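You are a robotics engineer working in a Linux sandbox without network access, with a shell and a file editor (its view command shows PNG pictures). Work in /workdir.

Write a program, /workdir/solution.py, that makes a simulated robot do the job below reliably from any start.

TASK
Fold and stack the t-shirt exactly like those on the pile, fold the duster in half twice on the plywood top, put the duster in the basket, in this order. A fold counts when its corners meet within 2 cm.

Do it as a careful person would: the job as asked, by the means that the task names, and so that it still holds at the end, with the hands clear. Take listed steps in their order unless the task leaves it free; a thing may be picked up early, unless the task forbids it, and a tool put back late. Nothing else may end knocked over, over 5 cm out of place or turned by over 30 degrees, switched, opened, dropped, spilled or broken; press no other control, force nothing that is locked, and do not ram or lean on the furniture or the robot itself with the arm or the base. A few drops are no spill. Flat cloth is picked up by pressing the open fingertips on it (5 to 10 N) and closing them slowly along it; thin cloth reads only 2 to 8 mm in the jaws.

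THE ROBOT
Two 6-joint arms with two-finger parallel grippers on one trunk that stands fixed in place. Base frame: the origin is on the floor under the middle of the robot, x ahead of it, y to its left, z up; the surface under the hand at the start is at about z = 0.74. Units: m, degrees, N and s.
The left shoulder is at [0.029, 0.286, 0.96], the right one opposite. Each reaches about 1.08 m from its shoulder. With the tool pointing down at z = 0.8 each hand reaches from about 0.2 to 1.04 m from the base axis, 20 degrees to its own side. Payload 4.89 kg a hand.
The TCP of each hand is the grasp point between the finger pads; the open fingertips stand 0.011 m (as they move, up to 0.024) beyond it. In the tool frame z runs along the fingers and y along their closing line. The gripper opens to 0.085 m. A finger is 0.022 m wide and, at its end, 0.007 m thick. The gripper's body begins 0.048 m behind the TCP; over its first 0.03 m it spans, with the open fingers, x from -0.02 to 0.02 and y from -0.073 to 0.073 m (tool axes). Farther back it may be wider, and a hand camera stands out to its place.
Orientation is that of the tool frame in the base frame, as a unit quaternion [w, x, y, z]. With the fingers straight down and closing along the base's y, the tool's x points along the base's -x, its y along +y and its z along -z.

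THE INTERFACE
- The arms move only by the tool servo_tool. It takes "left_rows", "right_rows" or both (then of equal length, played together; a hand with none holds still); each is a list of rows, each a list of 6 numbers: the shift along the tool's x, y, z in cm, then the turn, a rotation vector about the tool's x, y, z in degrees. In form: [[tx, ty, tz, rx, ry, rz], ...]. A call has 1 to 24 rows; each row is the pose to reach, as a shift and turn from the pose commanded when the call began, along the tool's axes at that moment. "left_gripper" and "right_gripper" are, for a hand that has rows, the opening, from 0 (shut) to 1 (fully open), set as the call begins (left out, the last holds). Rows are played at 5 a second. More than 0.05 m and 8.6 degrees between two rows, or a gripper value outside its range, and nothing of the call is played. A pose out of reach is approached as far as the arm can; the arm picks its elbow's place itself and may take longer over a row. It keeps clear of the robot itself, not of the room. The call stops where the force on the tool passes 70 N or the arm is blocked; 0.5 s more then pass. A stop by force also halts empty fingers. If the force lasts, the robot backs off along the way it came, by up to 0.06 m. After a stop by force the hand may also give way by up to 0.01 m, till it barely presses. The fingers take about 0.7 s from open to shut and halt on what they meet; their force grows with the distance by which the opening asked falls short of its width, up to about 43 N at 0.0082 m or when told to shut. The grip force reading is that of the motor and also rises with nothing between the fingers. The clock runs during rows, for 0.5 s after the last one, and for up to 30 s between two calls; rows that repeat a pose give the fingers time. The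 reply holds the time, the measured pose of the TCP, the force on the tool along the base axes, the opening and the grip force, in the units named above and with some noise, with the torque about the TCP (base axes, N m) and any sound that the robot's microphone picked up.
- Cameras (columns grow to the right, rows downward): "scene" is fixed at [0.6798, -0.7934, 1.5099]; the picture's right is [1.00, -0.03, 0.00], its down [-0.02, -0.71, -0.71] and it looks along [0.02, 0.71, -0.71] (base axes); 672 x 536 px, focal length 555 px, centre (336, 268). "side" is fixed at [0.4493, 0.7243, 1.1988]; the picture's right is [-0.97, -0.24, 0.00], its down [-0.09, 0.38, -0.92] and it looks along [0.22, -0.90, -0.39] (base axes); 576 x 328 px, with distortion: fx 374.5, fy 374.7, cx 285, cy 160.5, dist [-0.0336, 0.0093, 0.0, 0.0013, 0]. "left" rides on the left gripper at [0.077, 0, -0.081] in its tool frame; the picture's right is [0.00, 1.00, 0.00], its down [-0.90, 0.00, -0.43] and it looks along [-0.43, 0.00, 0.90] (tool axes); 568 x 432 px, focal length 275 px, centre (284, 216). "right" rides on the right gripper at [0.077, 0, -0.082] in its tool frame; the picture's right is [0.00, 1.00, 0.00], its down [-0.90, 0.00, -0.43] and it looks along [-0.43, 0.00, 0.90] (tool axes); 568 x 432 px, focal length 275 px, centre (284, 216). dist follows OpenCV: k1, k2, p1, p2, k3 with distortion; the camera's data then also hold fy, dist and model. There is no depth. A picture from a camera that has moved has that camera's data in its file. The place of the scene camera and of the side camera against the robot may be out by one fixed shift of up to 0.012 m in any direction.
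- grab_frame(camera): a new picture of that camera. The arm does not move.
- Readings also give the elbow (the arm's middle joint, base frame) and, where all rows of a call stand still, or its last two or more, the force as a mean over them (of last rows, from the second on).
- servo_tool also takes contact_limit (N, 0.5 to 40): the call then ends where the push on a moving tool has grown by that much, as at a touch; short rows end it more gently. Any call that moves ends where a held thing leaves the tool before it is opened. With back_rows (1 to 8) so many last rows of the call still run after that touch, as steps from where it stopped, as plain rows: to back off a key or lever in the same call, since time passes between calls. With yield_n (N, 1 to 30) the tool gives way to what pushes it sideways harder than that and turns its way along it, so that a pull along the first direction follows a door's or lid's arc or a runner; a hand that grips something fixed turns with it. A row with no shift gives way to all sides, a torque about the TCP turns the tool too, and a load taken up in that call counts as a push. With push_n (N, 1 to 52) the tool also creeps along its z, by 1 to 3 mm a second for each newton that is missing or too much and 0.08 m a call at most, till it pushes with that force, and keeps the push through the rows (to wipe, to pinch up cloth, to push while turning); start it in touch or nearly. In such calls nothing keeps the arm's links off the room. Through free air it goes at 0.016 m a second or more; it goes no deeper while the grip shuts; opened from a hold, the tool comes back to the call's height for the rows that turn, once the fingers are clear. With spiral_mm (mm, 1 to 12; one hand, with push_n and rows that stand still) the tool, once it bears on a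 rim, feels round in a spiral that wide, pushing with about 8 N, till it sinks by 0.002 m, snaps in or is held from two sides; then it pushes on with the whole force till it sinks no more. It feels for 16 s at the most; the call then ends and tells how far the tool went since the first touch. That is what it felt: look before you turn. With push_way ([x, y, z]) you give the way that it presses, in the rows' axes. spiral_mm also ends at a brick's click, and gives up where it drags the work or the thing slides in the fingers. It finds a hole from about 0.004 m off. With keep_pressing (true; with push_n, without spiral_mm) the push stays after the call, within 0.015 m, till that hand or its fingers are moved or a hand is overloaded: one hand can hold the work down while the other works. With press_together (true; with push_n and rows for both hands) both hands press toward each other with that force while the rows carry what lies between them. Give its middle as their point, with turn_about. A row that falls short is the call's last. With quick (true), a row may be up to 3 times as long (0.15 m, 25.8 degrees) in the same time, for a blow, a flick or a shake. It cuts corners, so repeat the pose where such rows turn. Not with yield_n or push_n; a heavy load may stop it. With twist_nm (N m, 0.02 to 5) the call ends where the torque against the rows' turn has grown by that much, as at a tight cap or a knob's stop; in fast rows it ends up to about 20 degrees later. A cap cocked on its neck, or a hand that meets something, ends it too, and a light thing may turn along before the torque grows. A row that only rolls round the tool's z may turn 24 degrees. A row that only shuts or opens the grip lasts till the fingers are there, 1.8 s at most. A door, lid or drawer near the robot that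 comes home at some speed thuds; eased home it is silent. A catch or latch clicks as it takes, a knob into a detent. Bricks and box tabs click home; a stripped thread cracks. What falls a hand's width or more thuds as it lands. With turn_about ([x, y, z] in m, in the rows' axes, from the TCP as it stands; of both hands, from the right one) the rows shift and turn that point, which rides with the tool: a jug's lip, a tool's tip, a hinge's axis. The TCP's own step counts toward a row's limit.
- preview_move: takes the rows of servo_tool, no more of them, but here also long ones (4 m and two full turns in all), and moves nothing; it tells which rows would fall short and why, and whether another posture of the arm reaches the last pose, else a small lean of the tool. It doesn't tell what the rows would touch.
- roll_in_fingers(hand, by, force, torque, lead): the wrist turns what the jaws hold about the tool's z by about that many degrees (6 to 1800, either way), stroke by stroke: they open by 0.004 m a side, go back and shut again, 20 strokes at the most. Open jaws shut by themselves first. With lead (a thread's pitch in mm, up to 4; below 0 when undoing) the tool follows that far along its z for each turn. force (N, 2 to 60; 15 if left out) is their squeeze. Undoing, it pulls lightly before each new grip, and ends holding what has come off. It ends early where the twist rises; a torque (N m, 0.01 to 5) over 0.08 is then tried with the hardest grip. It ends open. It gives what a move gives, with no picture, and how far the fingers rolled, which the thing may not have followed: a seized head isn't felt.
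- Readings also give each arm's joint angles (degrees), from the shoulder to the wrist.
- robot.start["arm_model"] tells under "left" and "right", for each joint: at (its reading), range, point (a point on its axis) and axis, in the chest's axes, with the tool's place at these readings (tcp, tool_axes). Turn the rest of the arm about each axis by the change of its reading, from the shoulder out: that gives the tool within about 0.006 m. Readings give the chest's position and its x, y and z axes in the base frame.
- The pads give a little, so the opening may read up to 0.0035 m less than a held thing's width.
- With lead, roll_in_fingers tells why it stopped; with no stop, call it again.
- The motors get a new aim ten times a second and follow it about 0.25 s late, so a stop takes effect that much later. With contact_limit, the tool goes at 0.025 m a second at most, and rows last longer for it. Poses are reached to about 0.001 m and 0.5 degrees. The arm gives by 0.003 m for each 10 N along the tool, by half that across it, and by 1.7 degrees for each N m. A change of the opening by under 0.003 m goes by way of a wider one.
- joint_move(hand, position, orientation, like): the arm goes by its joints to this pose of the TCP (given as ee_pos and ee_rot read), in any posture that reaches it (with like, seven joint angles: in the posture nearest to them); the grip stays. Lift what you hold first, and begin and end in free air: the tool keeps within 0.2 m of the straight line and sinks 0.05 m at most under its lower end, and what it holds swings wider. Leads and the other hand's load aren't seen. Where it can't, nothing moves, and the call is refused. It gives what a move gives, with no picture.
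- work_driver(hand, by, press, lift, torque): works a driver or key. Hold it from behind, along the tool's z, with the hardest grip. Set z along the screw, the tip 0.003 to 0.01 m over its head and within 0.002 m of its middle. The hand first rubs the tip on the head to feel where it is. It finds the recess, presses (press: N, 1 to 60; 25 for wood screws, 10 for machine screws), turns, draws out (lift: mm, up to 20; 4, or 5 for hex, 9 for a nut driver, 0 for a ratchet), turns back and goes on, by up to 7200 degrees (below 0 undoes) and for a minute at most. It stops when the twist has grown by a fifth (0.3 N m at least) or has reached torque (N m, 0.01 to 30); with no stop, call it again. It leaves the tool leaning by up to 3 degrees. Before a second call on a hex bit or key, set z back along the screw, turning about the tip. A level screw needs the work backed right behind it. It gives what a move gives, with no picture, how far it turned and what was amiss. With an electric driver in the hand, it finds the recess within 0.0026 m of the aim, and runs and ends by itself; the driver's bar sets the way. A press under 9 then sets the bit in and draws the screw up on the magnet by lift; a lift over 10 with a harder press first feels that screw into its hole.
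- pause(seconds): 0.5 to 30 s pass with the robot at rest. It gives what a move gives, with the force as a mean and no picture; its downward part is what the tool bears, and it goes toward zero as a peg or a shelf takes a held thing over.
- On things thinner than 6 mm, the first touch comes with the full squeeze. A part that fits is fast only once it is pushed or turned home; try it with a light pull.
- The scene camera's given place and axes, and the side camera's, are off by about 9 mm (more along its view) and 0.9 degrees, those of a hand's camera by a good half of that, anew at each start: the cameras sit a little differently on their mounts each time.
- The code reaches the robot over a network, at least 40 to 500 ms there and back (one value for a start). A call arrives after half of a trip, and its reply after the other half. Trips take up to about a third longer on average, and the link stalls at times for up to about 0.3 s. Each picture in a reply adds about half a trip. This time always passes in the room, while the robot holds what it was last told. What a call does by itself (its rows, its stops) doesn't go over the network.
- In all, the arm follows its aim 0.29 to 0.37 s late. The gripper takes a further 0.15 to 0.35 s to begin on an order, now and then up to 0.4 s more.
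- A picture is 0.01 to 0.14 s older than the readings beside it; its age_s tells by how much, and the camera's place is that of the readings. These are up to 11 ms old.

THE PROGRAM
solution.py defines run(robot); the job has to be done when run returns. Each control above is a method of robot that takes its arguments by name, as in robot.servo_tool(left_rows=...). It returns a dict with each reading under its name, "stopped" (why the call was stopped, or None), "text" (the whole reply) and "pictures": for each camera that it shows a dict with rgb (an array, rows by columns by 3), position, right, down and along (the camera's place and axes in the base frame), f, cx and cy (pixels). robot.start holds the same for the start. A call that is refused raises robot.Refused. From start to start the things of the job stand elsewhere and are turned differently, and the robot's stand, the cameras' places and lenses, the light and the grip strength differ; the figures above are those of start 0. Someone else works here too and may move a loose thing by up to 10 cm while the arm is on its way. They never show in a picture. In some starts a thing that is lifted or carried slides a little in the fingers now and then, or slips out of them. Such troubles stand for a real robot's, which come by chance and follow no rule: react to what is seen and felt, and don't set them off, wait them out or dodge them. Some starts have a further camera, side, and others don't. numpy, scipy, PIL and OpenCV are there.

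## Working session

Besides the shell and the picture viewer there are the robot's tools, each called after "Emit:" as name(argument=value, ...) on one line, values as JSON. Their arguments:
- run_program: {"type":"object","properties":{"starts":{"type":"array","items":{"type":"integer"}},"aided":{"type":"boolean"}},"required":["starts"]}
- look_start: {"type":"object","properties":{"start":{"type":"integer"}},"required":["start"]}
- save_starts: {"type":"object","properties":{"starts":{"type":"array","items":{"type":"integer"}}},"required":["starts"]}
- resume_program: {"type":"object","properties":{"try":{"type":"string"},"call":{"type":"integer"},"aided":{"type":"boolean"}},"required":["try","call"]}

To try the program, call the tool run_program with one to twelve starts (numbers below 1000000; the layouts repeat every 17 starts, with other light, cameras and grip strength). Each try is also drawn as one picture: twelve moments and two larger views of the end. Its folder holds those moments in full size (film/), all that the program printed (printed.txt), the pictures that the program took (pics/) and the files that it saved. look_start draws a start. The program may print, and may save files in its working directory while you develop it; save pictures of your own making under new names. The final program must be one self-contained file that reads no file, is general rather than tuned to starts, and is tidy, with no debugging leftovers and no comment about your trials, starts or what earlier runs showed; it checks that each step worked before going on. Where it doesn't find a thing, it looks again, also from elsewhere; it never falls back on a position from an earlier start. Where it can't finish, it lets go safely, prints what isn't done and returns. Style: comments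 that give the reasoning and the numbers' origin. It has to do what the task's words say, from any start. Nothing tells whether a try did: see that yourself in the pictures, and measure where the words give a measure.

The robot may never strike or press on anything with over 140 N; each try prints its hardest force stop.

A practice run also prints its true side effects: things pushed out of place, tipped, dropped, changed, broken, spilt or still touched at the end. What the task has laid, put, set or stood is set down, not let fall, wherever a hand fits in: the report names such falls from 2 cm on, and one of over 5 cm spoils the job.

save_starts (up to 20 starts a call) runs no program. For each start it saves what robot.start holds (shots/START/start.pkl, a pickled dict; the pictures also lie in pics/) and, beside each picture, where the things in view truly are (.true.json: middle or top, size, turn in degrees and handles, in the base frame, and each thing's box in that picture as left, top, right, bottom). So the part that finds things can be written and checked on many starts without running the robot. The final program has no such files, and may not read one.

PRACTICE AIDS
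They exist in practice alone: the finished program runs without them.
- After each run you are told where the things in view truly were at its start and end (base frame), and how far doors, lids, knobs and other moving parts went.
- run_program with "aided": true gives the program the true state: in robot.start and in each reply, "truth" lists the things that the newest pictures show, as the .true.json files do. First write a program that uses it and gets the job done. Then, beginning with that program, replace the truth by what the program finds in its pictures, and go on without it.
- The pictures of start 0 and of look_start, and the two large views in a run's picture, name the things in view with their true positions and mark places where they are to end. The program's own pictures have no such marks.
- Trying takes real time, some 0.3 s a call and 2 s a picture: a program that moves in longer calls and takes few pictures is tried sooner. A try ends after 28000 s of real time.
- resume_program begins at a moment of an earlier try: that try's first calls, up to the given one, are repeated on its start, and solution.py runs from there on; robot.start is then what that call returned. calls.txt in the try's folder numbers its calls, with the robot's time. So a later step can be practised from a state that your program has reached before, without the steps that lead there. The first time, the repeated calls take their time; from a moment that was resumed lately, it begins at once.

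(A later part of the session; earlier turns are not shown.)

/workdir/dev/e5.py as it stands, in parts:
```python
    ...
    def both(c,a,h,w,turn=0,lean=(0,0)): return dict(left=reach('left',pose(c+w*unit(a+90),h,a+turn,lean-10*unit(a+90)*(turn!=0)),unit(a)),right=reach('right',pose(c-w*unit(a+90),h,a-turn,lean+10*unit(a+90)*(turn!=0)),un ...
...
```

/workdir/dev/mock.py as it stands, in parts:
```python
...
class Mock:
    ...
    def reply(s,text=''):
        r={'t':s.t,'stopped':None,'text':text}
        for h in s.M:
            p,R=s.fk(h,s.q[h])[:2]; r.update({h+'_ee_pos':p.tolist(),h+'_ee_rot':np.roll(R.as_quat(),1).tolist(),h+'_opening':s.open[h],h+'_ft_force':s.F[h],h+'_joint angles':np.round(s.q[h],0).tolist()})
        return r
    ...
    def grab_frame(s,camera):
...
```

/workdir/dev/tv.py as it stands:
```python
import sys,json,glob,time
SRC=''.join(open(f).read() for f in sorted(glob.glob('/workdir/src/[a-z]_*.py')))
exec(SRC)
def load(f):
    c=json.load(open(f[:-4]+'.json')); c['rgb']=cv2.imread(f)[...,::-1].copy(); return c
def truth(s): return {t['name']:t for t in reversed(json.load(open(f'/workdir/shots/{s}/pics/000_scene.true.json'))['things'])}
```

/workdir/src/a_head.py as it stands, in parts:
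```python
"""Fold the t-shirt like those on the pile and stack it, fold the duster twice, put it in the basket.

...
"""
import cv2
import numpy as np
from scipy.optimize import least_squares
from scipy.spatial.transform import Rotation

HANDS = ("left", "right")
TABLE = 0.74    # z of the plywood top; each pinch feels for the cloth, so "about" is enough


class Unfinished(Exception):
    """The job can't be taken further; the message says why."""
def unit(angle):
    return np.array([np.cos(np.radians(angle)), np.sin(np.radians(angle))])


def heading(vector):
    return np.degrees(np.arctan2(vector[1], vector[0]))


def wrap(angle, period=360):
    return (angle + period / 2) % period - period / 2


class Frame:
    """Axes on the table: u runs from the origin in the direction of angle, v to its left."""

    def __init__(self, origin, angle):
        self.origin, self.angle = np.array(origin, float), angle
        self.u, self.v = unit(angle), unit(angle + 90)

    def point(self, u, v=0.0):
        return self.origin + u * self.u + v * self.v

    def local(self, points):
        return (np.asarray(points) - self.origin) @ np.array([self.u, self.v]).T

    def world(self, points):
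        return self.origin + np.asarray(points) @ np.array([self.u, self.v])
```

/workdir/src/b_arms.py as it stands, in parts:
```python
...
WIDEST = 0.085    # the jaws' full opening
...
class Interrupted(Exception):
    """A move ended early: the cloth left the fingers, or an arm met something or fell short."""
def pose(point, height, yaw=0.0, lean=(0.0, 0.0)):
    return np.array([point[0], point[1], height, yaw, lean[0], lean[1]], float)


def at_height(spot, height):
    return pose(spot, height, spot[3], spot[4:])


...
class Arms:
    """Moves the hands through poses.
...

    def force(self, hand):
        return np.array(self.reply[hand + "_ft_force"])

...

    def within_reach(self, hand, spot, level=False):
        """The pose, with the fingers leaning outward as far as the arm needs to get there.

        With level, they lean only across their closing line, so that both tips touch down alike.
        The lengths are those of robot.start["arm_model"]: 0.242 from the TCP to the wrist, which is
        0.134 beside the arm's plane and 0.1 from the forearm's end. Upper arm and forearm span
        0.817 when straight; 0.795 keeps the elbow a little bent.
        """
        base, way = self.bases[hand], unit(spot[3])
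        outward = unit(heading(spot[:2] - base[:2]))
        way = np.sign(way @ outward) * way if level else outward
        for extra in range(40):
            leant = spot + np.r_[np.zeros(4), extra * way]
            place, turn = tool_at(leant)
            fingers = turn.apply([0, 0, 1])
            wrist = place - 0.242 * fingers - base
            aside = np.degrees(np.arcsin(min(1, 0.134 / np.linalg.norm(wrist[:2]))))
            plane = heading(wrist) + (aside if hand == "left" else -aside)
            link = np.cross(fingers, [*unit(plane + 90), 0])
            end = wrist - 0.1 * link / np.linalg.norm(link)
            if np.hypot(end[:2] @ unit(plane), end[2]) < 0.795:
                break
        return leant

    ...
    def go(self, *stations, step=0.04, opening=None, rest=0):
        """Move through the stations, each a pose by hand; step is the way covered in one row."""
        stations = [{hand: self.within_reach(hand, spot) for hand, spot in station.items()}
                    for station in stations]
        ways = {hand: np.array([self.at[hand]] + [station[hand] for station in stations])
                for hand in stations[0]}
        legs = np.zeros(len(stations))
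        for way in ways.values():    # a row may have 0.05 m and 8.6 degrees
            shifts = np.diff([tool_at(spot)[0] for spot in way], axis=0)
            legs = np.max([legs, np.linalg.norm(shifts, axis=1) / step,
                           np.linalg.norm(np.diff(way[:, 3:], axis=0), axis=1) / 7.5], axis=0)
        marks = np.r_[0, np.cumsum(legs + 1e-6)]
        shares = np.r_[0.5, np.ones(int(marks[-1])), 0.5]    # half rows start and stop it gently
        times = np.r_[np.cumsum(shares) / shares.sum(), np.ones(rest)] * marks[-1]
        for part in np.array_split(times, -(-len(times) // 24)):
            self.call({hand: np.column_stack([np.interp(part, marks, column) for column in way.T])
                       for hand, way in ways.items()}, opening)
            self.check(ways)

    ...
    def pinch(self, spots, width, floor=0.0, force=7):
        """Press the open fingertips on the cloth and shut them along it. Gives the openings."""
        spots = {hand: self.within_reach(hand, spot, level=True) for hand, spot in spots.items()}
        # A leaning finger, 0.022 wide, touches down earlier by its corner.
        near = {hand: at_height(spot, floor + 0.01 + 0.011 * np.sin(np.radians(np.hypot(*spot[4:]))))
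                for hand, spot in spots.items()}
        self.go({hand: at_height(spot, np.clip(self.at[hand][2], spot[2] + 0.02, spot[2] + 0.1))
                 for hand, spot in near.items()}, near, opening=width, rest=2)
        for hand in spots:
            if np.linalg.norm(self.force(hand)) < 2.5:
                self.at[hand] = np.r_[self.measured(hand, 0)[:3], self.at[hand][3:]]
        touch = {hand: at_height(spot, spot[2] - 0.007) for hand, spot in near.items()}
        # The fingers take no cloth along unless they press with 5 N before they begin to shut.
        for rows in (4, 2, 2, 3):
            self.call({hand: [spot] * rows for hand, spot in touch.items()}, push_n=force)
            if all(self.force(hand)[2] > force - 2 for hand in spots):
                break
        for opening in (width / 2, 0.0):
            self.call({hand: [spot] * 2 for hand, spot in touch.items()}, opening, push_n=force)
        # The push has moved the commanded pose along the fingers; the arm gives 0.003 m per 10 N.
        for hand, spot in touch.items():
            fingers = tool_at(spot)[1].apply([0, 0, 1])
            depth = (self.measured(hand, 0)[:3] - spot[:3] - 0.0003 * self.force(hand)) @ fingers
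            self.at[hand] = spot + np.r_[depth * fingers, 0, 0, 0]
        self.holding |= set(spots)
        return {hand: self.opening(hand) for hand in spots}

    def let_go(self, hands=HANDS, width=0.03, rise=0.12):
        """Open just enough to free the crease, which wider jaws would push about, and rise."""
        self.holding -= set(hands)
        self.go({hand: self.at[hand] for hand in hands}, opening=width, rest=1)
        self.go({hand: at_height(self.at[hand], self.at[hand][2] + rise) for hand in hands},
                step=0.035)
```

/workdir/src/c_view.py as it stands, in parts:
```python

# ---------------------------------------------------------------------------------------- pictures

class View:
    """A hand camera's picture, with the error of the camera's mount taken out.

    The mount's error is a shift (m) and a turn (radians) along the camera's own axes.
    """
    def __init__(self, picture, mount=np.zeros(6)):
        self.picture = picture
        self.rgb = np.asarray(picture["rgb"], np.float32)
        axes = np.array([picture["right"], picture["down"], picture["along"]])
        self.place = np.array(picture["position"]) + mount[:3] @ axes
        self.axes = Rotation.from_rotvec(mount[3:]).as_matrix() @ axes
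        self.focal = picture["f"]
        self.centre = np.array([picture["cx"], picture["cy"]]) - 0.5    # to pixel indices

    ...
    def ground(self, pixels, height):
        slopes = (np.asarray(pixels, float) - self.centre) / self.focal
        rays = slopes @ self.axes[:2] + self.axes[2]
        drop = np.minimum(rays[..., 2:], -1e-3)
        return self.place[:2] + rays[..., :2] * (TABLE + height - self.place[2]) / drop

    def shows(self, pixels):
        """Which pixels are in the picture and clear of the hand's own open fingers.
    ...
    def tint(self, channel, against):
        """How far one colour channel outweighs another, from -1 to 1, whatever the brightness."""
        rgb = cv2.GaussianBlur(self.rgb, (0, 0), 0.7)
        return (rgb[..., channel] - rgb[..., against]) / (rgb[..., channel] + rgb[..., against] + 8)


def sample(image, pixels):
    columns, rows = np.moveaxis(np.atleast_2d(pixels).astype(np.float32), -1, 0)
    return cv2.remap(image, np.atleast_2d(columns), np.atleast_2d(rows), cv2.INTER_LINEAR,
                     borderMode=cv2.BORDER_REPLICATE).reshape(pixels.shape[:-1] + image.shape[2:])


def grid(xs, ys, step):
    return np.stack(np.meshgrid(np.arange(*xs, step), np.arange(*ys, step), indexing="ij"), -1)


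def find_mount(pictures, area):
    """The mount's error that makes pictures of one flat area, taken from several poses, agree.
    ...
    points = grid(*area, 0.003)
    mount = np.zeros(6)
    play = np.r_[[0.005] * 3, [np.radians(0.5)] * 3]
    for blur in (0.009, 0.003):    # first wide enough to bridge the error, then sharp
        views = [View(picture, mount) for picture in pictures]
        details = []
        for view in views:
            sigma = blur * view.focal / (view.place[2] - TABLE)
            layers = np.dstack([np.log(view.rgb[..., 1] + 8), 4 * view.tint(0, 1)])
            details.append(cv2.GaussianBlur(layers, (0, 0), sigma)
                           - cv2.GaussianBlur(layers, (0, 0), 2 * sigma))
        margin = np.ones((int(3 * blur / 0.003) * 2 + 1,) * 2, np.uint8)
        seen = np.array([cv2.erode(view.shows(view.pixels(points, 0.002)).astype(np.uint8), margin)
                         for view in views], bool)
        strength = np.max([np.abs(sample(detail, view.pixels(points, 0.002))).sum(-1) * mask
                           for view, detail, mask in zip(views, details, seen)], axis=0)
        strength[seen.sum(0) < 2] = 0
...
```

View /workdir/tmp/o.png

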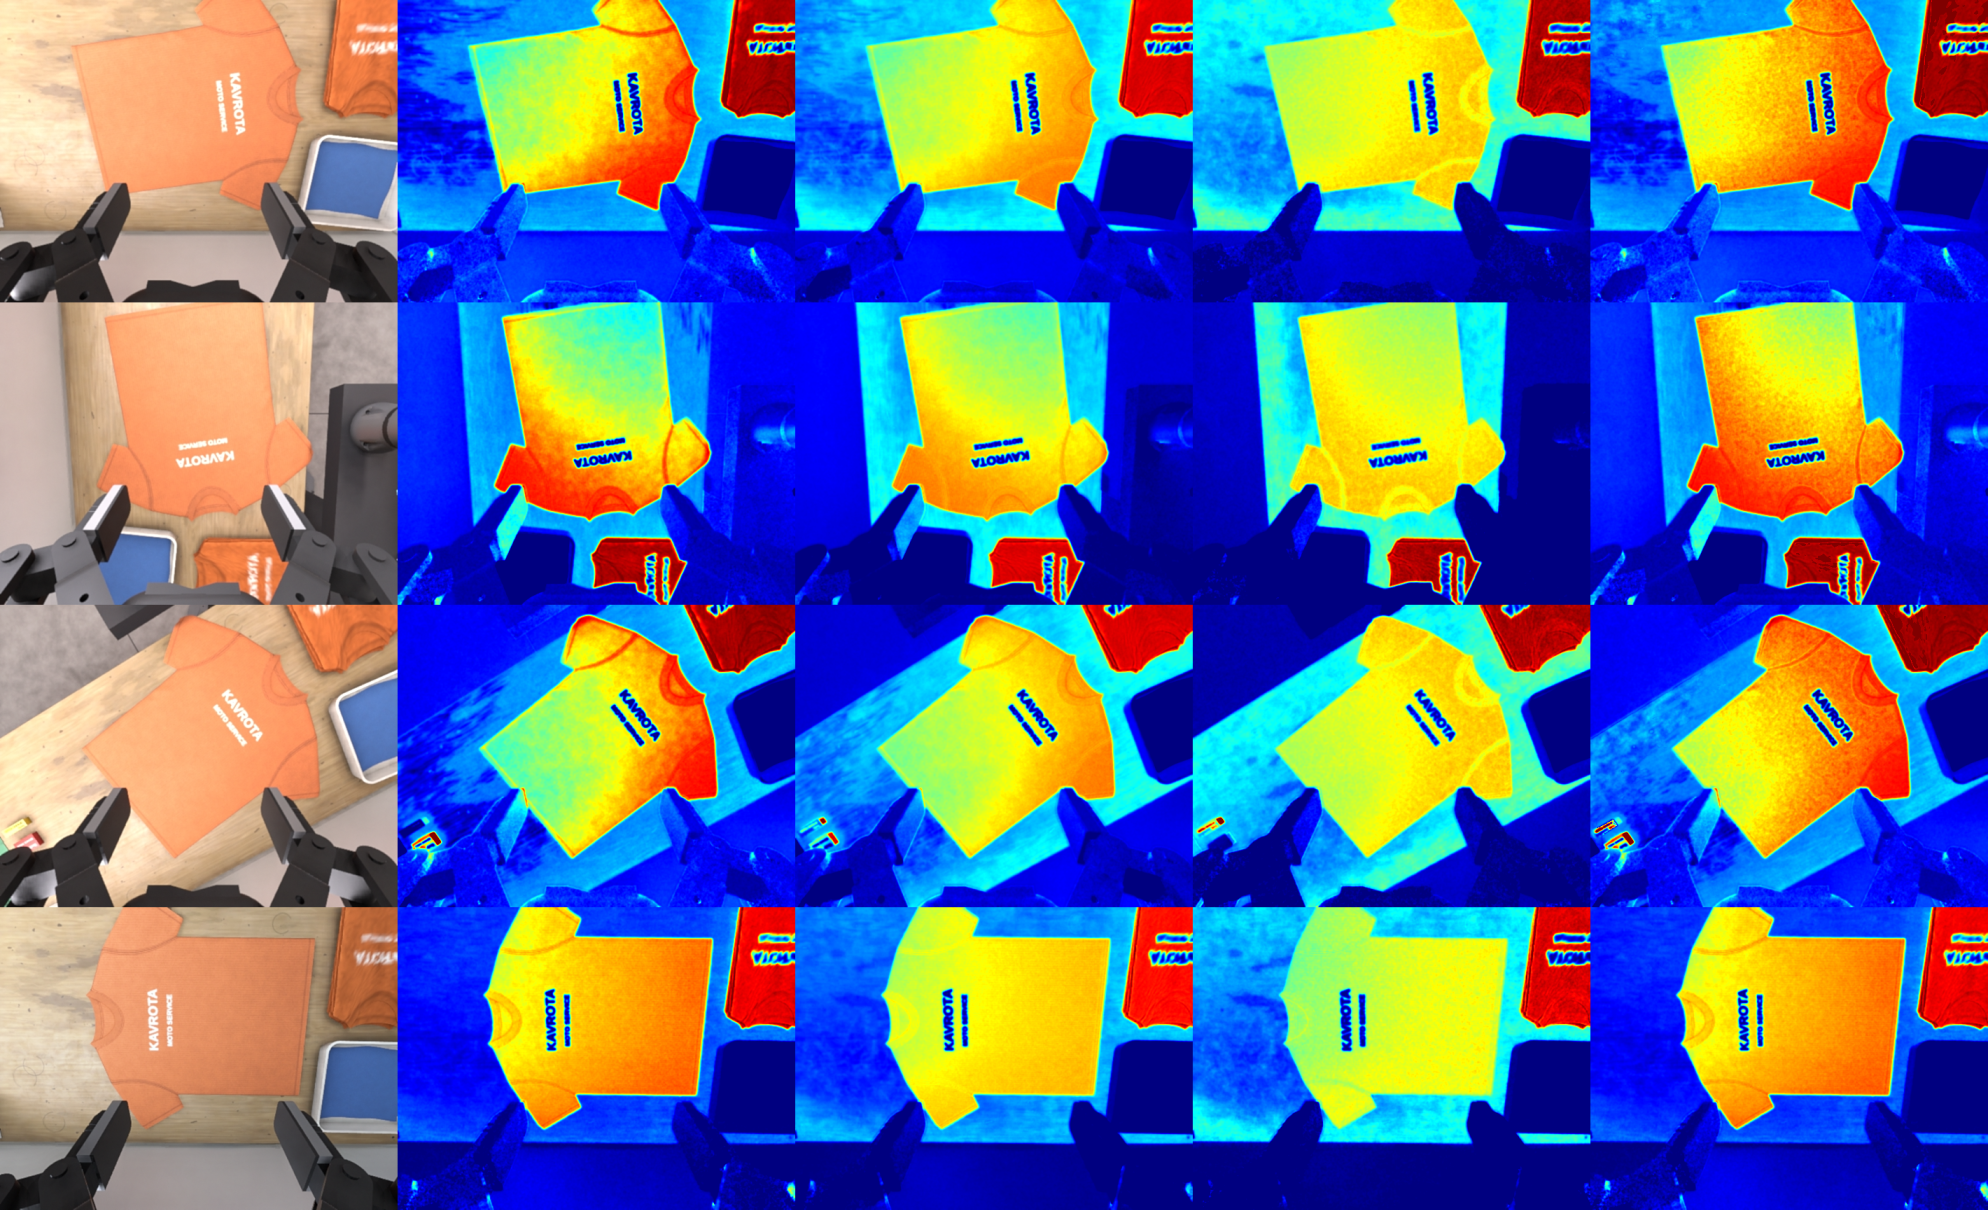

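```bash
cd /workdir && python3 - <<'E'
import re
p='src/a_head.py'; s=open(p).read()
s=s.replace('''from scipy.optimize import least_squares
''','''from scipy.optimize import least_squares
from scipy.spatial import cKDTree
''')
s=s.replace('''    def local(self, points):''','''    def shifted(self, u, v=0.0, turn=0.0):
        return Frame(self.point(u, v), self.angle + turn)

    def toward(self, other, share):
        return Frame(self.origin + share * (other.origin - self.origin),
                     self.angle + share * (other.angle - self.angle))

    def local(self, points):''')
open(p,'w').write(s)

p='src/b_arms.py'; s=open(p).read()
s=s.replace('''    def force(self, hand):
        return np.array(self.reply[hand + "_ft_force"])''','''    def force(self, hand):
        return np.array(self.reply.get(hand + "_mean force", self.reply[hand + "_ft_force"]))''')
s=s.replace('''    def within_reach(self, hand, spot, level=False):
        """The pose, with the fingers leaning outward as far as the arm needs to get there.

        With level, they lean only across their closing line, so that both tips touch down alike.
''','''    def within_reach(self, hand, spot):
        """The pose, with the fingers leaning outward as far as the arm needs to get there.

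        If that helps, they lean only across their closing line, so that both tips touch down alike.
''')
s=s.replace("way = np.sign(way @ outward) * way if level else outward","way = np.sign(way @ outward) * way if abs(way @ outward) > 0.4 else outward")
s=s.replace("self.within_reach(hand, spot, level=True)","self.within_reach(hand, spot)")
s=s.replace("> force - 2 for","> 0.72 * force for")
s=s.replace("def let_go(self, hands=HANDS, width=0.03, rise=0.12)","def let_go(self, width, hands=HANDS, rise=0.12)")
open(p,'w').write(s)

p='src/c_view.py'; s=open(p).read()
s=s.replace('''        self.rgb = np.asarray(picture["rgb"], np.float32)
''','''        self.rgb = cv2.GaussianBlur(np.asarray(picture["rgb"], np.float32), (0, 0), 0.7)
        # In glare the red of shirt and plywood runs into the top of the scale. Their green and
        # blue then tell what it would be: the rule is fitted to well-lit pictures of both.
        red, green, blue = np.moveaxis(self.rgb, -1, 0)
        guess = 0.78 * green * (green / (blue + 1)) ** 1.85
        self.rgb[..., RED] = np.where(red > 248, np.maximum(red, guess), red)
''')
s=s.replace('''        rgb = cv2.GaussianBlur(self.rgb, (0, 0), 0.7)
        return (rgb[..., channel] - rgb[..., against]) / (rgb[..., channel] + rgb[..., against] + 8)
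''','''        one, other = self.rgb[..., channel], self.rgb[..., against]
        return (one - other) / (one + other + 8)

    def on_table(self, image, points, height):
        """The image's values at these points, and which of the points the view shows."""
        pixels = self.pixels(points, height)
        return sample(image.astype(np.float32), pixels), self.shows(pixels)
''')
s=s.replace('''pictures

class View''','''pictures

RED, GREEN, BLUE = range(3)


class View''')
s=s.replace("np.log(view.rgb[..., 1] + 8), 4 * view.tint(0, 1)","np.log(view.rgb[..., GREEN] + 8), 4 * view.tint(RED, GREEN)")
open(p,'w').write(s)
E
cat > src/d_find.py <<'E'


# ------------------------------------------------------------------------------------------ shapes
# All measured in the pictures. A shirt's frame has u from the hem toward the collar, and its
# origin in the middle of the crease that halves it.

SIDE = 0.143      # the shirts on the pile are twice this wide, so here the side creases lie
CREASE = 0.335    # from the hem; this brings the hem's corners under the ends of the shoulders
PILE_TOP = 0.04   # two folded shirts
RIM = 0.055       # the basket's height
NECK = [(0.688, 0.09), (0.70, 0.08), (0.686, 0.04), (0.681, 0.0)]
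OPEN_SIDE = [(0, 0.248), (0.415, 0.249), (0.399, 0.297), (0.532, 0.381), (0.645, 0.211)] + NECK
FOLDED_SIDE = [(0, SIDE), (0.669, SIDE)] + NECK


def shirt_shape(left, right):
    return np.vstack([left, np.multiply(right, [1, -1])[-2::-1]]) - [CREASE, 0]


def rectangle(length, width):
    return np.array([(-1, -1), (1, -1), (1, 1), (-1, 1)]) * [length / 2, width / 2]


FLAT_SHIRT = shirt_shape(OPEN_SIDE, OPEN_SIDE)
STRIP = shirt_shape(FOLDED_SIDE, FOLDED_SIDE)
FOLDED_SHIRT = np.maximum(STRIP, [0, -1])
BASKET = rectangle(0.29, 0.33)


def rims_of(view, mask, height):
    """The rims of the mask's patches, largest first, as points on the plane at that height.

    Each comes with whether the view shows all of it. Patches under 400 pixels are noise.
    """
    fine = cv2.resize(mask.astype(np.float32), None, fx=2, fy=2).round().astype(np.uint8)
    rims = cv2.findContours(fine, cv2.RETR_EXTERNAL, cv2.CHAIN_APPROX_NONE)[0]
    rims = [rim[::2, 0] / 2 - 0.25 for rim in sorted(rims, key=cv2.contourArea, reverse=True)
            if cv2.contourArea(rim) > 4 * 400]
    return [(view.ground(rim[view.shows(rim)], height), view.shows(rim).all()) for rim in rims]


def distance_to(polygon, points):
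    """How far each point is from the polygon's rim."""
    spans = np.roll(polygon, -1, axis=0) - polygon
    offsets = points[..., None, :] - polygon
    share = np.clip((offsets * spans).sum(-1) / np.maximum((spans ** 2).sum(-1), 1e-9), 0, 1)
    return np.linalg.norm(offsets - share[..., None] * spans, axis=-1).min(-1)


def along(polygon, step=0.005):
    return np.vstack([np.linspace(start, end, int(np.linalg.norm(end - start) / step) + 1, False)
                      for start, end in zip(polygon, np.roll(polygon, -1, axis=0))])


def search(view, mask, shape, height, angles):
    """The frame, to 1 cm, in which the shape is most filled by the mask and least bordered by it."""
    step = 0.01
    cells = int(np.linalg.norm(shape, axis=1).max() / step) + 5
    points = grid(*np.add(PLYWOOD, [-cells * step, cells * step]), step)
    values, shown = view.on_table(mask, points, height)
    votes = (2 * values - 1) * (shown & on_plywood(points))
    best = -np.inf
    for angle in angles:
        stamp = np.zeros((2 * cells + 1,) * 2, np.float32)
        corners = Frame((0, 0), angle).world(shape)[:, ::-1] / step + cells
        cv2.fillPoly(stamp, [np.round(16 * corners).astype(np.int32)], 1, shift=4)
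        stamp = 2 * stamp - cv2.dilate(stamp, np.ones((7, 7), np.uint8))
        scores = cv2.matchTemplate(votes, stamp, cv2.TM_CCORR)
        if scores.max() > best:
            best = scores.max()
            row, column = np.unravel_index(scores.argmax(), scores.shape)
            frame = Frame(points[row + cells, column + cells], angle)
    return frame


def refine(frame, shape, edges):
    """Shift and turn the frame till the shape lies on the edge points near it."""
    for band in (0.04, 0.012):
        near = edges[distance_to(shape, frame.local(edges)) < band]
        if len(near) < 20:
            break

        def misses(trial):    # the angle is scaled to move the rim about as much as the shifts do
            return distance_to(shape, Frame(trial[:2], 100 * trial[2]).local(near))

        fit = least_squares(misses, np.r_[frame.origin, frame.angle / 100], loss="cauchy",
                            f_scale=band / 4).x
        frame = Frame(fit[:2], 100 * fit[2])
    return frame


def corner_frame(rim, angle):
    """A four-cornered cloth's frame, with u near the given angle, and its corners in that frame.

    Folded along v, a cloth that is a little skew misses by its length times the error in the one
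    pair of edges and by its width times that in the other. So each pair counts by its square.
    """
    angle += wrap(cv2.minAreaRect(rim.astype(np.float32))[2] - angle, 90)
    corners = rim[np.argmax(Frame((0, 0), angle).local(rim) @ rectangle(2, 2).T, axis=0)]
    spans = rectangle(1, 1).T @ corners
    errors = wrap(np.array([heading(spans[0]), heading(spans[1]) - 90]) - angle)
    frame = Frame(corners.mean(0), angle + np.average(errors, weights=(spans ** 2).sum(1)))
    return frame, frame.local(corners)
E
python3 - <<'E'
p='/workdir/src/a_head.py'; s=open(p).read()
s=s.replace('''"about" is enough
''','''"about" is enough
PLYWOOD = np.array([(0.24, 1.02), (-1.1, 0.27)])    # x and y of its part within the arms' reach
''')
s=s.replace('''class Frame:''','''def on_plywood(points):
    return np.all((points > PLYWOOD[:, 0]) & (points < PLYWOOD[:, 1]), axis=-1)


class Frame:''')
open(p,'w').write(s)
E
cat > src/e_eye.py <<'E'


# ----------------------------------------------------------------------------------------- looking
# A viewpoint is the point under the right hand's camera, the camera's height and the hand's yaw.
# The scene and side cameras are twice as far off as this one and much farther away.

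PARKED = pose((0.42, 0.33), 0.33)    # the left hand waits beside the table, out of the picture
OVER_TABLE = [((0.58, -0.45), 0.6, 0), ((0.58, -0.45), 0.6, 90), ((0.5, -0.3), 0.62, -90)]
OVER_PILE = [((0.44, 0.06), 0.55, 90), ((0.5, -0.02), 0.6, 0), ((0.5, 0.0), 0.6, 180)]
OVER_BASKET = [((0.8, 0.06), 0.47, 180), ((0.74, 0.0), 0.55, 180), ((0.7, -0.05), 0.55, 90)]


class Sighting:
    """A thing as one view shows it: its frame, its shape in that frame, and its rim's points."""

    def __init__(self, view, colour, height, frame, shape, edges):
        self.view, self.colour, self.height = view, colour, height
        self.frame, self.shape, self.edges = frame, shape, edges
        self.outline = frame.world(shape)

    def covers(self, points, margin):
        outline = self.outline.astype(np.float32)
        return np.array([cv2.pointPolygonTest(outline, point, True) > -margin
                         for point in points.reshape(-1, 2).tolist()]).reshape(points.shape[:-1])


class Eye:
    """Finds the things with the right hand's camera."""

    def __init__(self, robot, arms):
        self.robot, self.arms = robot, arms
        self.mount = self.orange_level = self.pale_level = None

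    def picture(self):
        return self.robot.grab_frame(camera="right")["pictures"]["right"]

    def picture_from(self, point, height, yaw):
        """The camera sits 0.077 beside the fingers and 0.105 behind their tips, and looks 25
        degrees toward them. A lean of 10 degrees puts the point in the middle of what they leave
        free of the picture."""
        side, (cos, sin) = unit(yaw + 180), unit(10)
        spot = pose(point - (0.077 * cos - 0.105 * sin) * side, height - 0.105 * cos - 0.077 * sin,
                    yaw, 10 * side)
        self.arms.go({"left": PARKED, "right": spot}, opening=WIDEST, step=0.045, rest=2)
        return self.picture()

    def calibrate(self):
        """Measure how the camera sits on the hand and how it sees the colours."""
        point, height, _ = OVER_TABLE[0]
        area = ((0.27, 1.0), (-1.05, -0.2))    # clear of the pile and the basket, which stand up
        for _ in range(3):
            pictures = [self.picture_from(point, *stance) for stance in
                        ((height, 0), (0.33, -90), (0.42, 0), (0.33, 90), (0.56, 90), (height, 0))]
            first, last = View(pictures[0]), View(pictures[-1])
            self.learn_colours(last, area)
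            if not self.differ(first, last, self.orange, 0, grid(*area, 0.004)):
                self.mount = find_mount(pictures[1:], area)
                return
        raise Unfinished("the things on the table don't keep still")

    def learn_colours(self, view, area):
        points = grid(*area, 0.005)
        redness, shown = view.on_table(view.tint(RED, GREEN), points, 0)
        level = 0.15    # plywood has 0.05 to 0.11, orange cloth 0.17 to 0.31
        for _ in range(3):
            wood, cloth = shown & (redness < level), shown & (redness >= level)
            if min(wood.sum(), cloth.sum()) > 500:
                level = 0.6 * np.median(redness[wood]) + 0.4 * np.median(redness[cloth])
        self.orange_level = level
        # The white basket is bluer than plywood by about 0.17.
        self.pale_level = np.median(view.on_table(view.tint(BLUE, RED), points, 0)[0][wood]) + 0.07

    def orange(self, view):
        return view.tint(RED, GREEN) > self.orange_level

    def pale(self, view):
        return view.tint(BLUE, RED) > self.pale_level

    @staticmethod
    def blue(view):
        return view.tint(BLUE, RED) > 0.18    # the duster has about 0.38, white 0

    @staticmethod
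    def differ(before, now, colour, height, points, among=True):
        """Whether the colour has come or gone over a band wider than 0.012, on a 0.004 grid."""
        was, shown_before = before.on_table(colour(before), points, height)
        has, shown_now = now.on_table(colour(now), points, height)
        brightness = now.rgb.max(-1)    # the other hand, which may be in the way, is black
        clear = now.on_table(brightness, points, height)[0] > 0.55 * np.median(brightness)
        changed = (np.abs(was - has) > 0.5) & shown_before & shown_now & clear & among
        return cv2.erode(changed.astype(np.uint8), np.ones((4, 4), np.uint8)).sum() > 25

    def has_moved(self, seen):
        """Whether the thing lies elsewhere now, as far as the camera sees from where it is."""
        now = View(self.picture(), self.mount)
        points = grid(*np.add.outer(now.place[:2], [-0.3, 0.3]), 0.004)
        return self.differ(seen.view, now, seen.colour, seen.height, points,
                           seen.covers(points, 0.035))

    def views(self, viewpoints):
        return (View(self.picture_from(*viewpoint), self.mount) for viewpoint in viewpoints)

    def find(self, shape, colour, height, angles, viewpoints, slack, share=0.9, beside=None):
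        """The thing of that shape, or None. That share of its outline, as far as it is in view and
        not on the thing beside it, must have an edge within the slack."""
        for view in self.views(viewpoints):
            mask = colour(view)
            edges = np.vstack([rim for rim, _ in rims_of(view, mask, height)] + [np.zeros((0, 2))])
            if beside:
                edges = edges[~beside.covers(edges, 0.02)]
            if len(edges) < 100:
                continue
            frame = refine(search(view, mask, shape, height, angles), shape, edges)
            outline = frame.world(along(shape))
            usable = view.shows(view.pixels(outline, height))
            if beside:
                usable &= ~beside.covers(outline, 0.025)
            gaps = cKDTree(edges).query(outline[usable])[0]
            if usable.mean() > 0.55 and np.mean(gaps < slack) > share:
                return Sighting(view, colour, height, frame, shape, edges)
        return None

    def find_duster(self, angle, height, viewpoints, size=None):
        """The duster, with u near the given angle, if it lies as a rectangle of that size."""
        for view in self.views(viewpoints):
            rims = [rim for rim, whole in rims_of(view, self.blue(view), height)
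                    if whole and on_plywood(rim.mean(0))]
            if rims:
                frame, corners = corner_frame(rims[0], angle)
                shape = rectangle(*(2 * np.abs(corners).mean(0) if size is None else size))
                if distance_to(shape, frame.local(rims[0])).max() < DUSTER_SLACK:
                    return Sighting(view, self.blue, height, frame, shape, rims[0])
        return None
E
cat > src/f_job.py <<'E'


# --------------------------------------------------------------------------------------- the steps

class Hold:
    """How the two hands hold a crease that runs along v of a frame; the jaws close along u.

    They pinch at half to either side of the origin and then draw apart by spread each, so that the
    crease doesn't sag. With vee each leans toward the other, which keeps the wrists apart. The
    turns are their yaws against u: at (-90, 90) both cameras are on the outside.
    """

    def __init__(self, half, spread, vee=(0, 0), turns=(-90, 90)):
        self.half, self.spread, self.vee, self.turns = half, spread, vee, turns

    def at(self, frame, u=0.0, height=0.0, tilt=0.0):
        """Both hands' poses. With tilt the fingers lean toward +u."""
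        half = self.half + self.spread * (height > 0)
        return {hand: pose(frame.point(u, side * half), height, frame.angle + turn,
                           tilt * frame.u - side * inward * frame.v)
                for hand, side, inward, turn in zip(HANDS, (1, -1), self.vee, self.turns)}


# How to pinch: the jaws' first opening, the push, and the least and most that they then read.
# Less is a miss, or the top layer alone. More is a wad, which squeezes out when it is lifted.
ONE_LAYER = dict(width=0.04, force=7, reads=(0.0015, 0.0065))
TWO_LAYERS = dict(width=0.045, force=7, reads=(0.0045, 0.012))
THIN_LAYER = dict(width=0.045, force=7, reads=(0.0014, 0.0065))
TWO_THIN_LAYERS = dict(width=0.045, force=7, reads=(0.003, 0.009))
CREASE_EDGE = dict(width=0.04, force=3, reads=(0.003, 0.009))
TILT = 25    # fingers that point along the laid cloth leave its crease lying, not standing


class Job:
    def __init__(self, robot):
        self.arms = Arms(robot)
        self.eye = Eye(robot, self.arms)
        self.taken_from = None    # the poses in which the cloth was last pinched
        self.pile = self.basket = self.duster = None

    def pick_up(self, seen, spots, lift, width, force, reads, floor=0.0):
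        """Pinch the cloth at the spots and take it through the stations of the lift."""
        arms = self.arms
        arms.go(*({hand: at_height(spot, height) for hand, spot in spots.items()}
                  for height in (0.17, 0.09)), opening=WIDEST, rest=2)
        if self.eye.has_moved(seen):
            raise Interrupted("the cloth has been moved")
        self.taken_from, loose = spots, spots
        for _ in range(4):
            openings = arms.pinch(loose, width, floor, force)
            loose = {hand: spots[hand] for hand in loose if not reads[0] < openings[hand] < reads[1]}
            if not loose:
                try:
                    return arms.go(*lift, step=0.035)
                except Interrupted:
                    # Cloth that slips early falls back where it was and can be pinched again.
                    loose = {hand: spots[hand] for hand in spots if hand not in arms.holding}
                    if not loose or arms.at["right"][2] > floor + 0.1:
                        raise
                    arms.go({hand: at_height(spot, floor + 0.01) for hand, spot in spots.items()})
            arms.let_go(width, list(loose), rise=0.025)
        raise Interrupted("the fingers get no hold of the cloth")

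    def put_back(self):
        """Lay what the hands still hold where it was taken from, and leave them open and high."""
        arms = self.arms
        height = max(arms.at[hand][2] for hand in HANDS)
        if arms.holding:
            arms.holding.clear()
            arms.go(*({hand: at_height(spot, level) for hand, spot in self.taken_from.items()}
                      for level in (height, 0.018)), step=0.03)
        arms.let_go(0.04, rise=max(0.0, 0.15 - min(arms.at[hand][2] for hand in HANDS)))

    def step(self, name, seen, find, act, find_result):
        """Act on the thing seen and give the result found. While that isn't there and the thing is
        found as it was before, try again."""
        for _ in range(4):
            if seen is None:
                break
            try:
                act(seen)
                result = find_result()
                if result:
                    return result
                print(f"{name}: it doesn't lie as it should")
            except Interrupted as trouble:
                print(f"{name}: {trouble}")
                self.put_back()
            seen = find()
        raise Unfinished(f"couldn't {name}")

    # ----- the shirt

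    def find_pile(self, height=PILE_TOP):
        return self.eye.find(FOLDED_SHIRT, self.eye.orange, height, range(-45, 46, 3), OVER_PILE,
                             slack=0.025)

    def find_shirt(self, shape, angles):
        return self.eye.find(shape, self.eye.orange, 0.003, angles, OVER_TABLE, slack=0.02,
                             beside=self.pile)

    def fold_and_stack_shirt(self):
        self.eye.calibrate()
        self.pile = self.find_pile()
        if not self.pile:
            raise Unfinished("the pile isn't to be seen")
        find_flat = partial(self.find_shirt, FLAT_SHIRT, range(-180, 180, 5))
        shirt = find_flat()
        if not shirt:
            raise Unfinished("no flat t-shirt is to be seen")
        # The shirt lies across in front of the robot; its collar points left or right.
        collar_left = shirt.frame.u[1] > 0
        angles = np.arange(-45, 46, 3) + (90 if collar_left else -90)
        near_folded = (FOLDED_SIDE, OPEN_SIDE) if collar_left else (OPEN_SIDE, FOLDED_SIDE)
        find_half = partial(self.find_shirt, shirt_shape(*near_folded), angles)
        find_strip = partial(self.find_shirt, STRIP, angles)
        shirt = self.step("fold the shirt's near side", shirt, find_flat, self.fold_near_side,
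                          find_half)
        self.step("fold the shirt's far side", shirt, find_half, self.fold_far_side, find_strip)
        self.pile = self.find_pile() or self.pile
        shirt = find_strip()
        if shirt and self.beyond_left_hand(shirt) > 0.03:
            shirt = self.step("draw the shirt within reach", shirt, find_strip, self.draw_nearer,
                              find_strip)
        self.pile = self.step("stack the shirt", shirt, find_strip, self.stack, self.find_stack)

    @staticmethod
    def across(shirt):
        """The shirt's frame, turned so that u runs across it away from the robot."""
        return shirt.frame.shifted(0, turn=-90 * np.sign(shirt.frame.u[1]))

    def fold_side(self, shirt, crease, lift, lay):
        # 0.31 to either side is 0.025 inside the hem and the shoulder. The cameras are inside.
        hold = Hold(0.31, 0.01, turns=(90, -90))
        self.pick_up(shirt, hold.at(crease), [hold.at(*station) for station in lift], **ONE_LAYER)
        self.arms.go(*(hold.at(*station) for station in lay), step=0.03)
        self.arms.let_go(0.03)

    def fold_near_side(self, shirt):
        """The side with its sleeve is 0.24 long and must hang clear before it is laid under. The
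        same move brings the shirt toward the robot, so that the left hand reaches the far crease,
        and up to 0.03 from the pile. With the collar to the left it is turned a little toward the
        way that it will lie on the pile."""
        start = self.across(shirt)
        turn = np.clip((-10 if shirt.frame.u[1] > 0 else -2) - start.angle, -10, 10)
        end = Frame((0.47, self.pile.outline[:, 1].min() - 0.39), start.angle + turn).shifted(-SIDE)
        start = start.shifted(-SIDE)
        self.fold_side(shirt, start,
                       [(start, 0.005, 0.04), (start.toward(end, 0.3), 0.1, 0.2),
                        (start.toward(end, 0.7), 0.22, 0.3), (end, 0.29, 0.26)],
                       [(end, 0.14, 0.12, TILT / 2), (end, 0.015, 0.012, TILT)])

    def fold_far_side(self, shirt):
        """The crease goes round the first one on an arc, so the folded side stays where it is."""
        crease = self.across(shirt).shifted(SIDE)
        self.fold_side(shirt, crease,
                       [(crease, -0.008, 0.04), (crease, -0.06, 0.13), (crease, -0.15, 0.21),
                        (crease, -0.245, 0.243)],
                       [(crease, -0.12, 0.105, -TILT / 2), (crease, -0.012, 0.014, -TILT)])

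    def beyond_left_hand(self, shirt):
        """How far the left end of the last crease is past the 0.89 that the hand reaches upright."""
        return np.linalg.norm(shirt.frame.point(0, 0.085) - self.arms.bases["left"][:2]) - 0.89

    @staticmethod
    def strip_hold(shirt, half, spread):
        """With the collar to the left, the right wrist can't turn its camera to the outside. That
        hand then leans to make room for it."""
        if shirt.frame.u[1] > 0:
            return Hold(half, spread, vee=(1, 16), turns=(-90, -90))
        return Hold(half, spread, vee=(2, 2))

    def draw_nearer(self, shirt):
        """Draw the strip along by its left end, high enough for that end to come onto the pile."""
        way = np.sign(shirt.frame.u[1])
        end = shirt.frame.shifted(way * 0.3)
        pull = way * (self.beyond_left_hand(shirt) / 0.85 + 0.01)    # 0.85 of it is toward the arm
        hold = self.strip_hold(shirt, 0.105, 0.003)
        self.pick_up(shirt, hold.at(end),
                     [hold.at(end, share * pull, height)
                      for share, height in ((0.15, 0.04), (0.6, 0.07), (1, PILE_TOP + 0.015))],
                     **{**TWO_LAYERS, "width": 0.04, "reads": (0.0015, 0.012)})
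        self.arms.let_go(0.04)

    def stack(self, shirt):
        """Lift the strip by its middle till both halves hang (0.365), and lay it on the pile from
        the collar's end to the crease's. At 0.085 from its middle the fingers take a side flap
        along, and clear the sleeves."""
        strip, pile = shirt.frame, self.pile.frame
        hold = self.strip_hold(shirt, 0.085, 0.004)
        self.pick_up(shirt, hold.at(strip),
                     [hold.at(strip, *station) for station in ((0, 0.03), (0.03, 0.2), (0.08, 0.41))],
                     **TWO_LAYERS)
        halfway = Frame(pile.point(0.33, -0.19), (strip.angle + pile.angle) / 2)
        self.arms.go(hold.at(halfway, 0, 0.43), hold.at(pile, 0.382, 0.41), step=0.035)
        self.arms.go(*(hold.at(pile, u, PILE_TOP + height)
                       for u, height in ((0.372, 0.33), (0.11, 0.085), (0.015, 0.022))), step=0.03)
        self.arms.let_go(0.035)

    def find_stack(self):
        """The pile, if the shirt on it hasn't changed its outline."""
        stack = self.find_pile(PILE_TOP + 0.015)
        if stack and np.abs(stack.outline - self.pile.outline).max() < 0.035:
            return stack
        return None

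    # ----- the duster

    def find_basket(self):
        return self.eye.find(BASKET, self.eye.pale, RIM, range(-45, 46, 3), OVER_BASKET,
                             slack=0.015, share=0.45)    # the far sides may be against the wall

    def find_on_plywood(self, frame, size):
        """The folded duster, laid near the frame's origin with its length along u."""
        viewpoints = [(frame.origin, 0.12 + 0.65 * max(size), DUSTER_PLACE.angle),
                      (frame.origin, 0.45, 0), OVER_TABLE[2]]
        return self.eye.find_duster(frame.angle, 0.006, viewpoints, size)

    def fold_duster(self):
        find_flat = partial(self.eye.find_duster, 0, 0.006, OVER_BASKET)
        flat = find_flat()
        if not flat:
            raise Unfinished("no flat duster is to be seen")
        length, width = np.ptp(flat.shape, axis=0)
        strip = DUSTER_PLACE.shifted(length / 4, turn=-90)
        find_half = partial(self.find_on_plywood, strip, (width, length / 2))
        half = self.step("fold the duster once", flat, find_flat, self.fold_once, find_half)
        self.find_packet = partial(self.find_on_plywood, strip.shifted(-0.02),
                                   (width / 2, length / 2))
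        self.duster = self.step("fold the duster again", half, find_half, self.fold_again,
                                self.find_packet)

    @staticmethod
    def middle_line(duster):
        """The frame of the line that halves the duster, and half that line's length. The edges are
        wavy, so the line's ends are taken from the rim."""
        rim = duster.frame.local(duster.edges)
        ends = rim[np.abs(rim[:, 0]) < 0.012, 1]
        return duster.frame.shifted(0, (ends.max() + ends.min()) / 2), np.ptp(ends) / 2

    def lay(self, hold, frame, hanging, floor=0.0):
        """Lay down what hangs so that its crease ends at the frame's origin, the rest toward +u.

        The hands travel 1.3 times what they sink. That draws every layer taut from the crease, and
        so their corners together.
        """
        self.arms.go(hold.at(frame, 1.25 * hanging, floor + 0.9 * hanging, TILT / 2),
                     hold.at(frame, 0.35 * hanging, floor + 0.28 * hanging, TILT),
                     hold.at(frame, 0, floor + 0.013, TILT), step=0.025)
        self.arms.let_go(0.028)

    def fold_once(self, duster):
        """Lift the duster out by its middle line and lay it on the plywood, one half under."""
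        line, half = self.middle_line(duster)
        hanging = duster.shape[:, 0].max()
        hold = Hold(half - 0.025, 0.002, turns=(-90, -90))
        clear = hanging + RIM + 0.05
        self.pick_up(duster, hold.at(line), [hold.at(line, 0, 0.04), hold.at(line, -0.03, clear)],
                     floor=0.004, **THIN_LAYER)
        start = DUSTER_PLACE.shifted(1.65 * hanging)
        self.arms.go(hold.at(line.toward(start, 0.75), 0, clear), hold.at(start, 0, hanging + 0.03),
                     step=0.035, rest=1)
        self.lay(hold, DUSTER_PLACE, hanging)

    def fold_again(self, duster):
        line, half = self.middle_line(duster)
        hanging = duster.shape[:, 0].max()
        hold = Hold(half - 0.02, 0.002, vee=(14, 14))
        self.pick_up(duster, hold.at(line),
                     [hold.at(line, 0.005, 0.04), hold.at(line, 0.04, 0.83 * hanging, TILT / 2),
                      hold.at(line, 0.1, hanging, TILT / 2)], floor=0.002, **TWO_THIN_LAYERS)
        self.lay(hold, line.shifted(0.1 - 1.3 * hanging), hanging)

    def put_duster_away(self):
        self.step("put the duster in the basket", self.duster, self.find_packet,
                  self.carry_to_basket, self.find_in_basket)

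    def carry_to_basket(self, duster):
        """Take the packet by its last crease, one finger on the plywood's side of it. A bite of
        0.025 under a light push makes the crease stand up in the jaws with all four layers; a
        deeper or harder one would roll it up and fan the layers out."""
        self.basket = self.find_basket()
        if not self.basket:
            raise Unfinished("the basket isn't to be seen")
        hanging, width = np.ptp(duster.shape, axis=0)
        hold = Hold(width / 2 - 0.02, 0.002, vee=(14, 14))
        rim = duster.frame.local(duster.edges)
        left, right = (duster.frame.point(rim[np.abs(rim[:, 1] - v) < 0.008, 0].min(), v)
                       for v in (hold.half, -hold.half))
        crease = Frame((left + right) / 2, heading(left - right) - 90)
        clear = hanging + RIM + 0.05
        self.pick_up(duster, hold.at(crease, 0.025 - CREASE_EDGE["width"] / 2),
                     [hold.at(crease, *station) for station in
                      ((0.02, 0.05), (0.09, hanging), (0.12, clear))], floor=0.002, **CREASE_EDGE)
        end = self.basket.frame.shifted(-hanging / 2)
        self.arms.go(hold.at(end, 0.1, clear, 15), hold.at(end, 0.16, hanging + 0.03, TILT),
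                     step=0.035, rest=1)
        self.arms.go(hold.at(end, 0.135, 0.85 * hanging, TILT), hold.at(end, 0.035, 0.04, 20),
                     hold.at(end, 0.005, 0.02, 15), step=0.025)
        self.arms.let_go(0.03, rise=0.15)

    def find_in_basket(self):
        centre = self.basket.frame
        duster = self.eye.find_duster(centre.angle, 0.012, [(centre.point(-0.02), 0.3, 180)]
                                      + OVER_BASKET, np.ptp(self.duster.shape, axis=0))
        return duster if duster and self.basket.covers(duster.edges, -0.01).all() else None


def run(robot):
    job = Job(robot)
    tasks = [("fold and stack the t-shirt", job.fold_and_stack_shirt),
             ("fold the duster twice", job.fold_duster),
             ("put the duster in the basket", job.put_duster_away)]
    try:
        while tasks:
            tasks[0][1]()
            print("Done:", tasks.pop(0)[0])
    except (Unfinished, Interrupted, robot.Refused) as reason:
        print(f"Stopped: {reason}. Not done:", "; ".join(name for name, _ in tasks))
        with suppress(Interrupted, robot.Refused):
            job.put_back()
E
python3 - <<'E'
p='/workdir/src/a_head.py'; s=open(p).read()
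s=s.replace('import cv2\n','from contextlib import suppress\nfrom functools import partial\n\nimport cv2\n',1); open(p,'w').write(s)
p='/workdir/src/e_eye.py'; s=open(p).read()
s=s.replace('''

class Sighting:''','''# A layer that is 0.02 out of place shows as about that much in the outline; the edges are wavy.
DUSTER_SLACK = 0.018


class Sighting:''',1); open(p,'w').write(s)
p='/workdir/src/f_job.py'; s=open(p).read()
s=s.replace('''not standing
''','''not standing
# Where the duster's first crease goes: clear of the pile, and askew so that both arms reach the
# second crease from its two ends.
DUSTER_PLACE = Frame((0.565, -0.355), 60)
''',1); open(p,'w').write(s)
E
python3 -c "exec(open('dev/tv.py').read())"; ls runs/004_start0/pics/*right.png; cat runs/004_start0/solution.py | tail -20
```

```text
runs/004_start0/pics/000_right.png
runs/004_start0/pics/002_right.png
runs/004_start0/pics/006_right.png
runs/004_start0/pics/010_right.png
runs/004_start0/pics/013_right.png
            n=max(1,*[int(np.ceil(max(np.linalg.norm(nxt[h][0]-cur[h][0])/step,np.degrees((cur[h][1].inv()*nxt[h][1]).magnitude())/turn))) for h in goals])
            for h in goals:
                rv=(cur[h][1].inv()*nxt[h][1]).as_rotvec()
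                for j in range(1,n+1):
                    paths[h].append((cur[h][0]+(nxt[h][0]-cur[h][0])*j/n,cur[h][1]*Rot.from_rotvec(rv*j/n)))
            cur=nxt
        return s.play(paths,grip,**opts)
    def pic(s,c):
        r=s.r.grab_frame(camera=c); return r['pictures'][c]
def run(robot):
    import os
    b=Bot(robot); print('T0',time.time(), os.getcwd(), os.cpu_count())
    def cam(x,y,z,yaw,lean): return ([x,y,z],orient(yaw,lean,yaw+180))
    for R,L in [(cam(0.66,-0.45,1.28,0,15),cam(0.62,0.12,1.25,0,15)),
                (cam(0.6,-0.36,1.28,90,20),cam(0.62,0.2,1.22,70,20)),
                (cam(0.6,-0.58,1.28,-90,20),cam(0.6,-0.02,1.22,-90,20)),
                (cam(0.55,-0.35,1.05,0,0),cam(0.6,0.08,1.02,0,0))]:
        b.go(right=R,left=L); b.log('at'); b.pic('right'); b.pic('left')
    b.pic('scene')
    print('T1',time.time())
```

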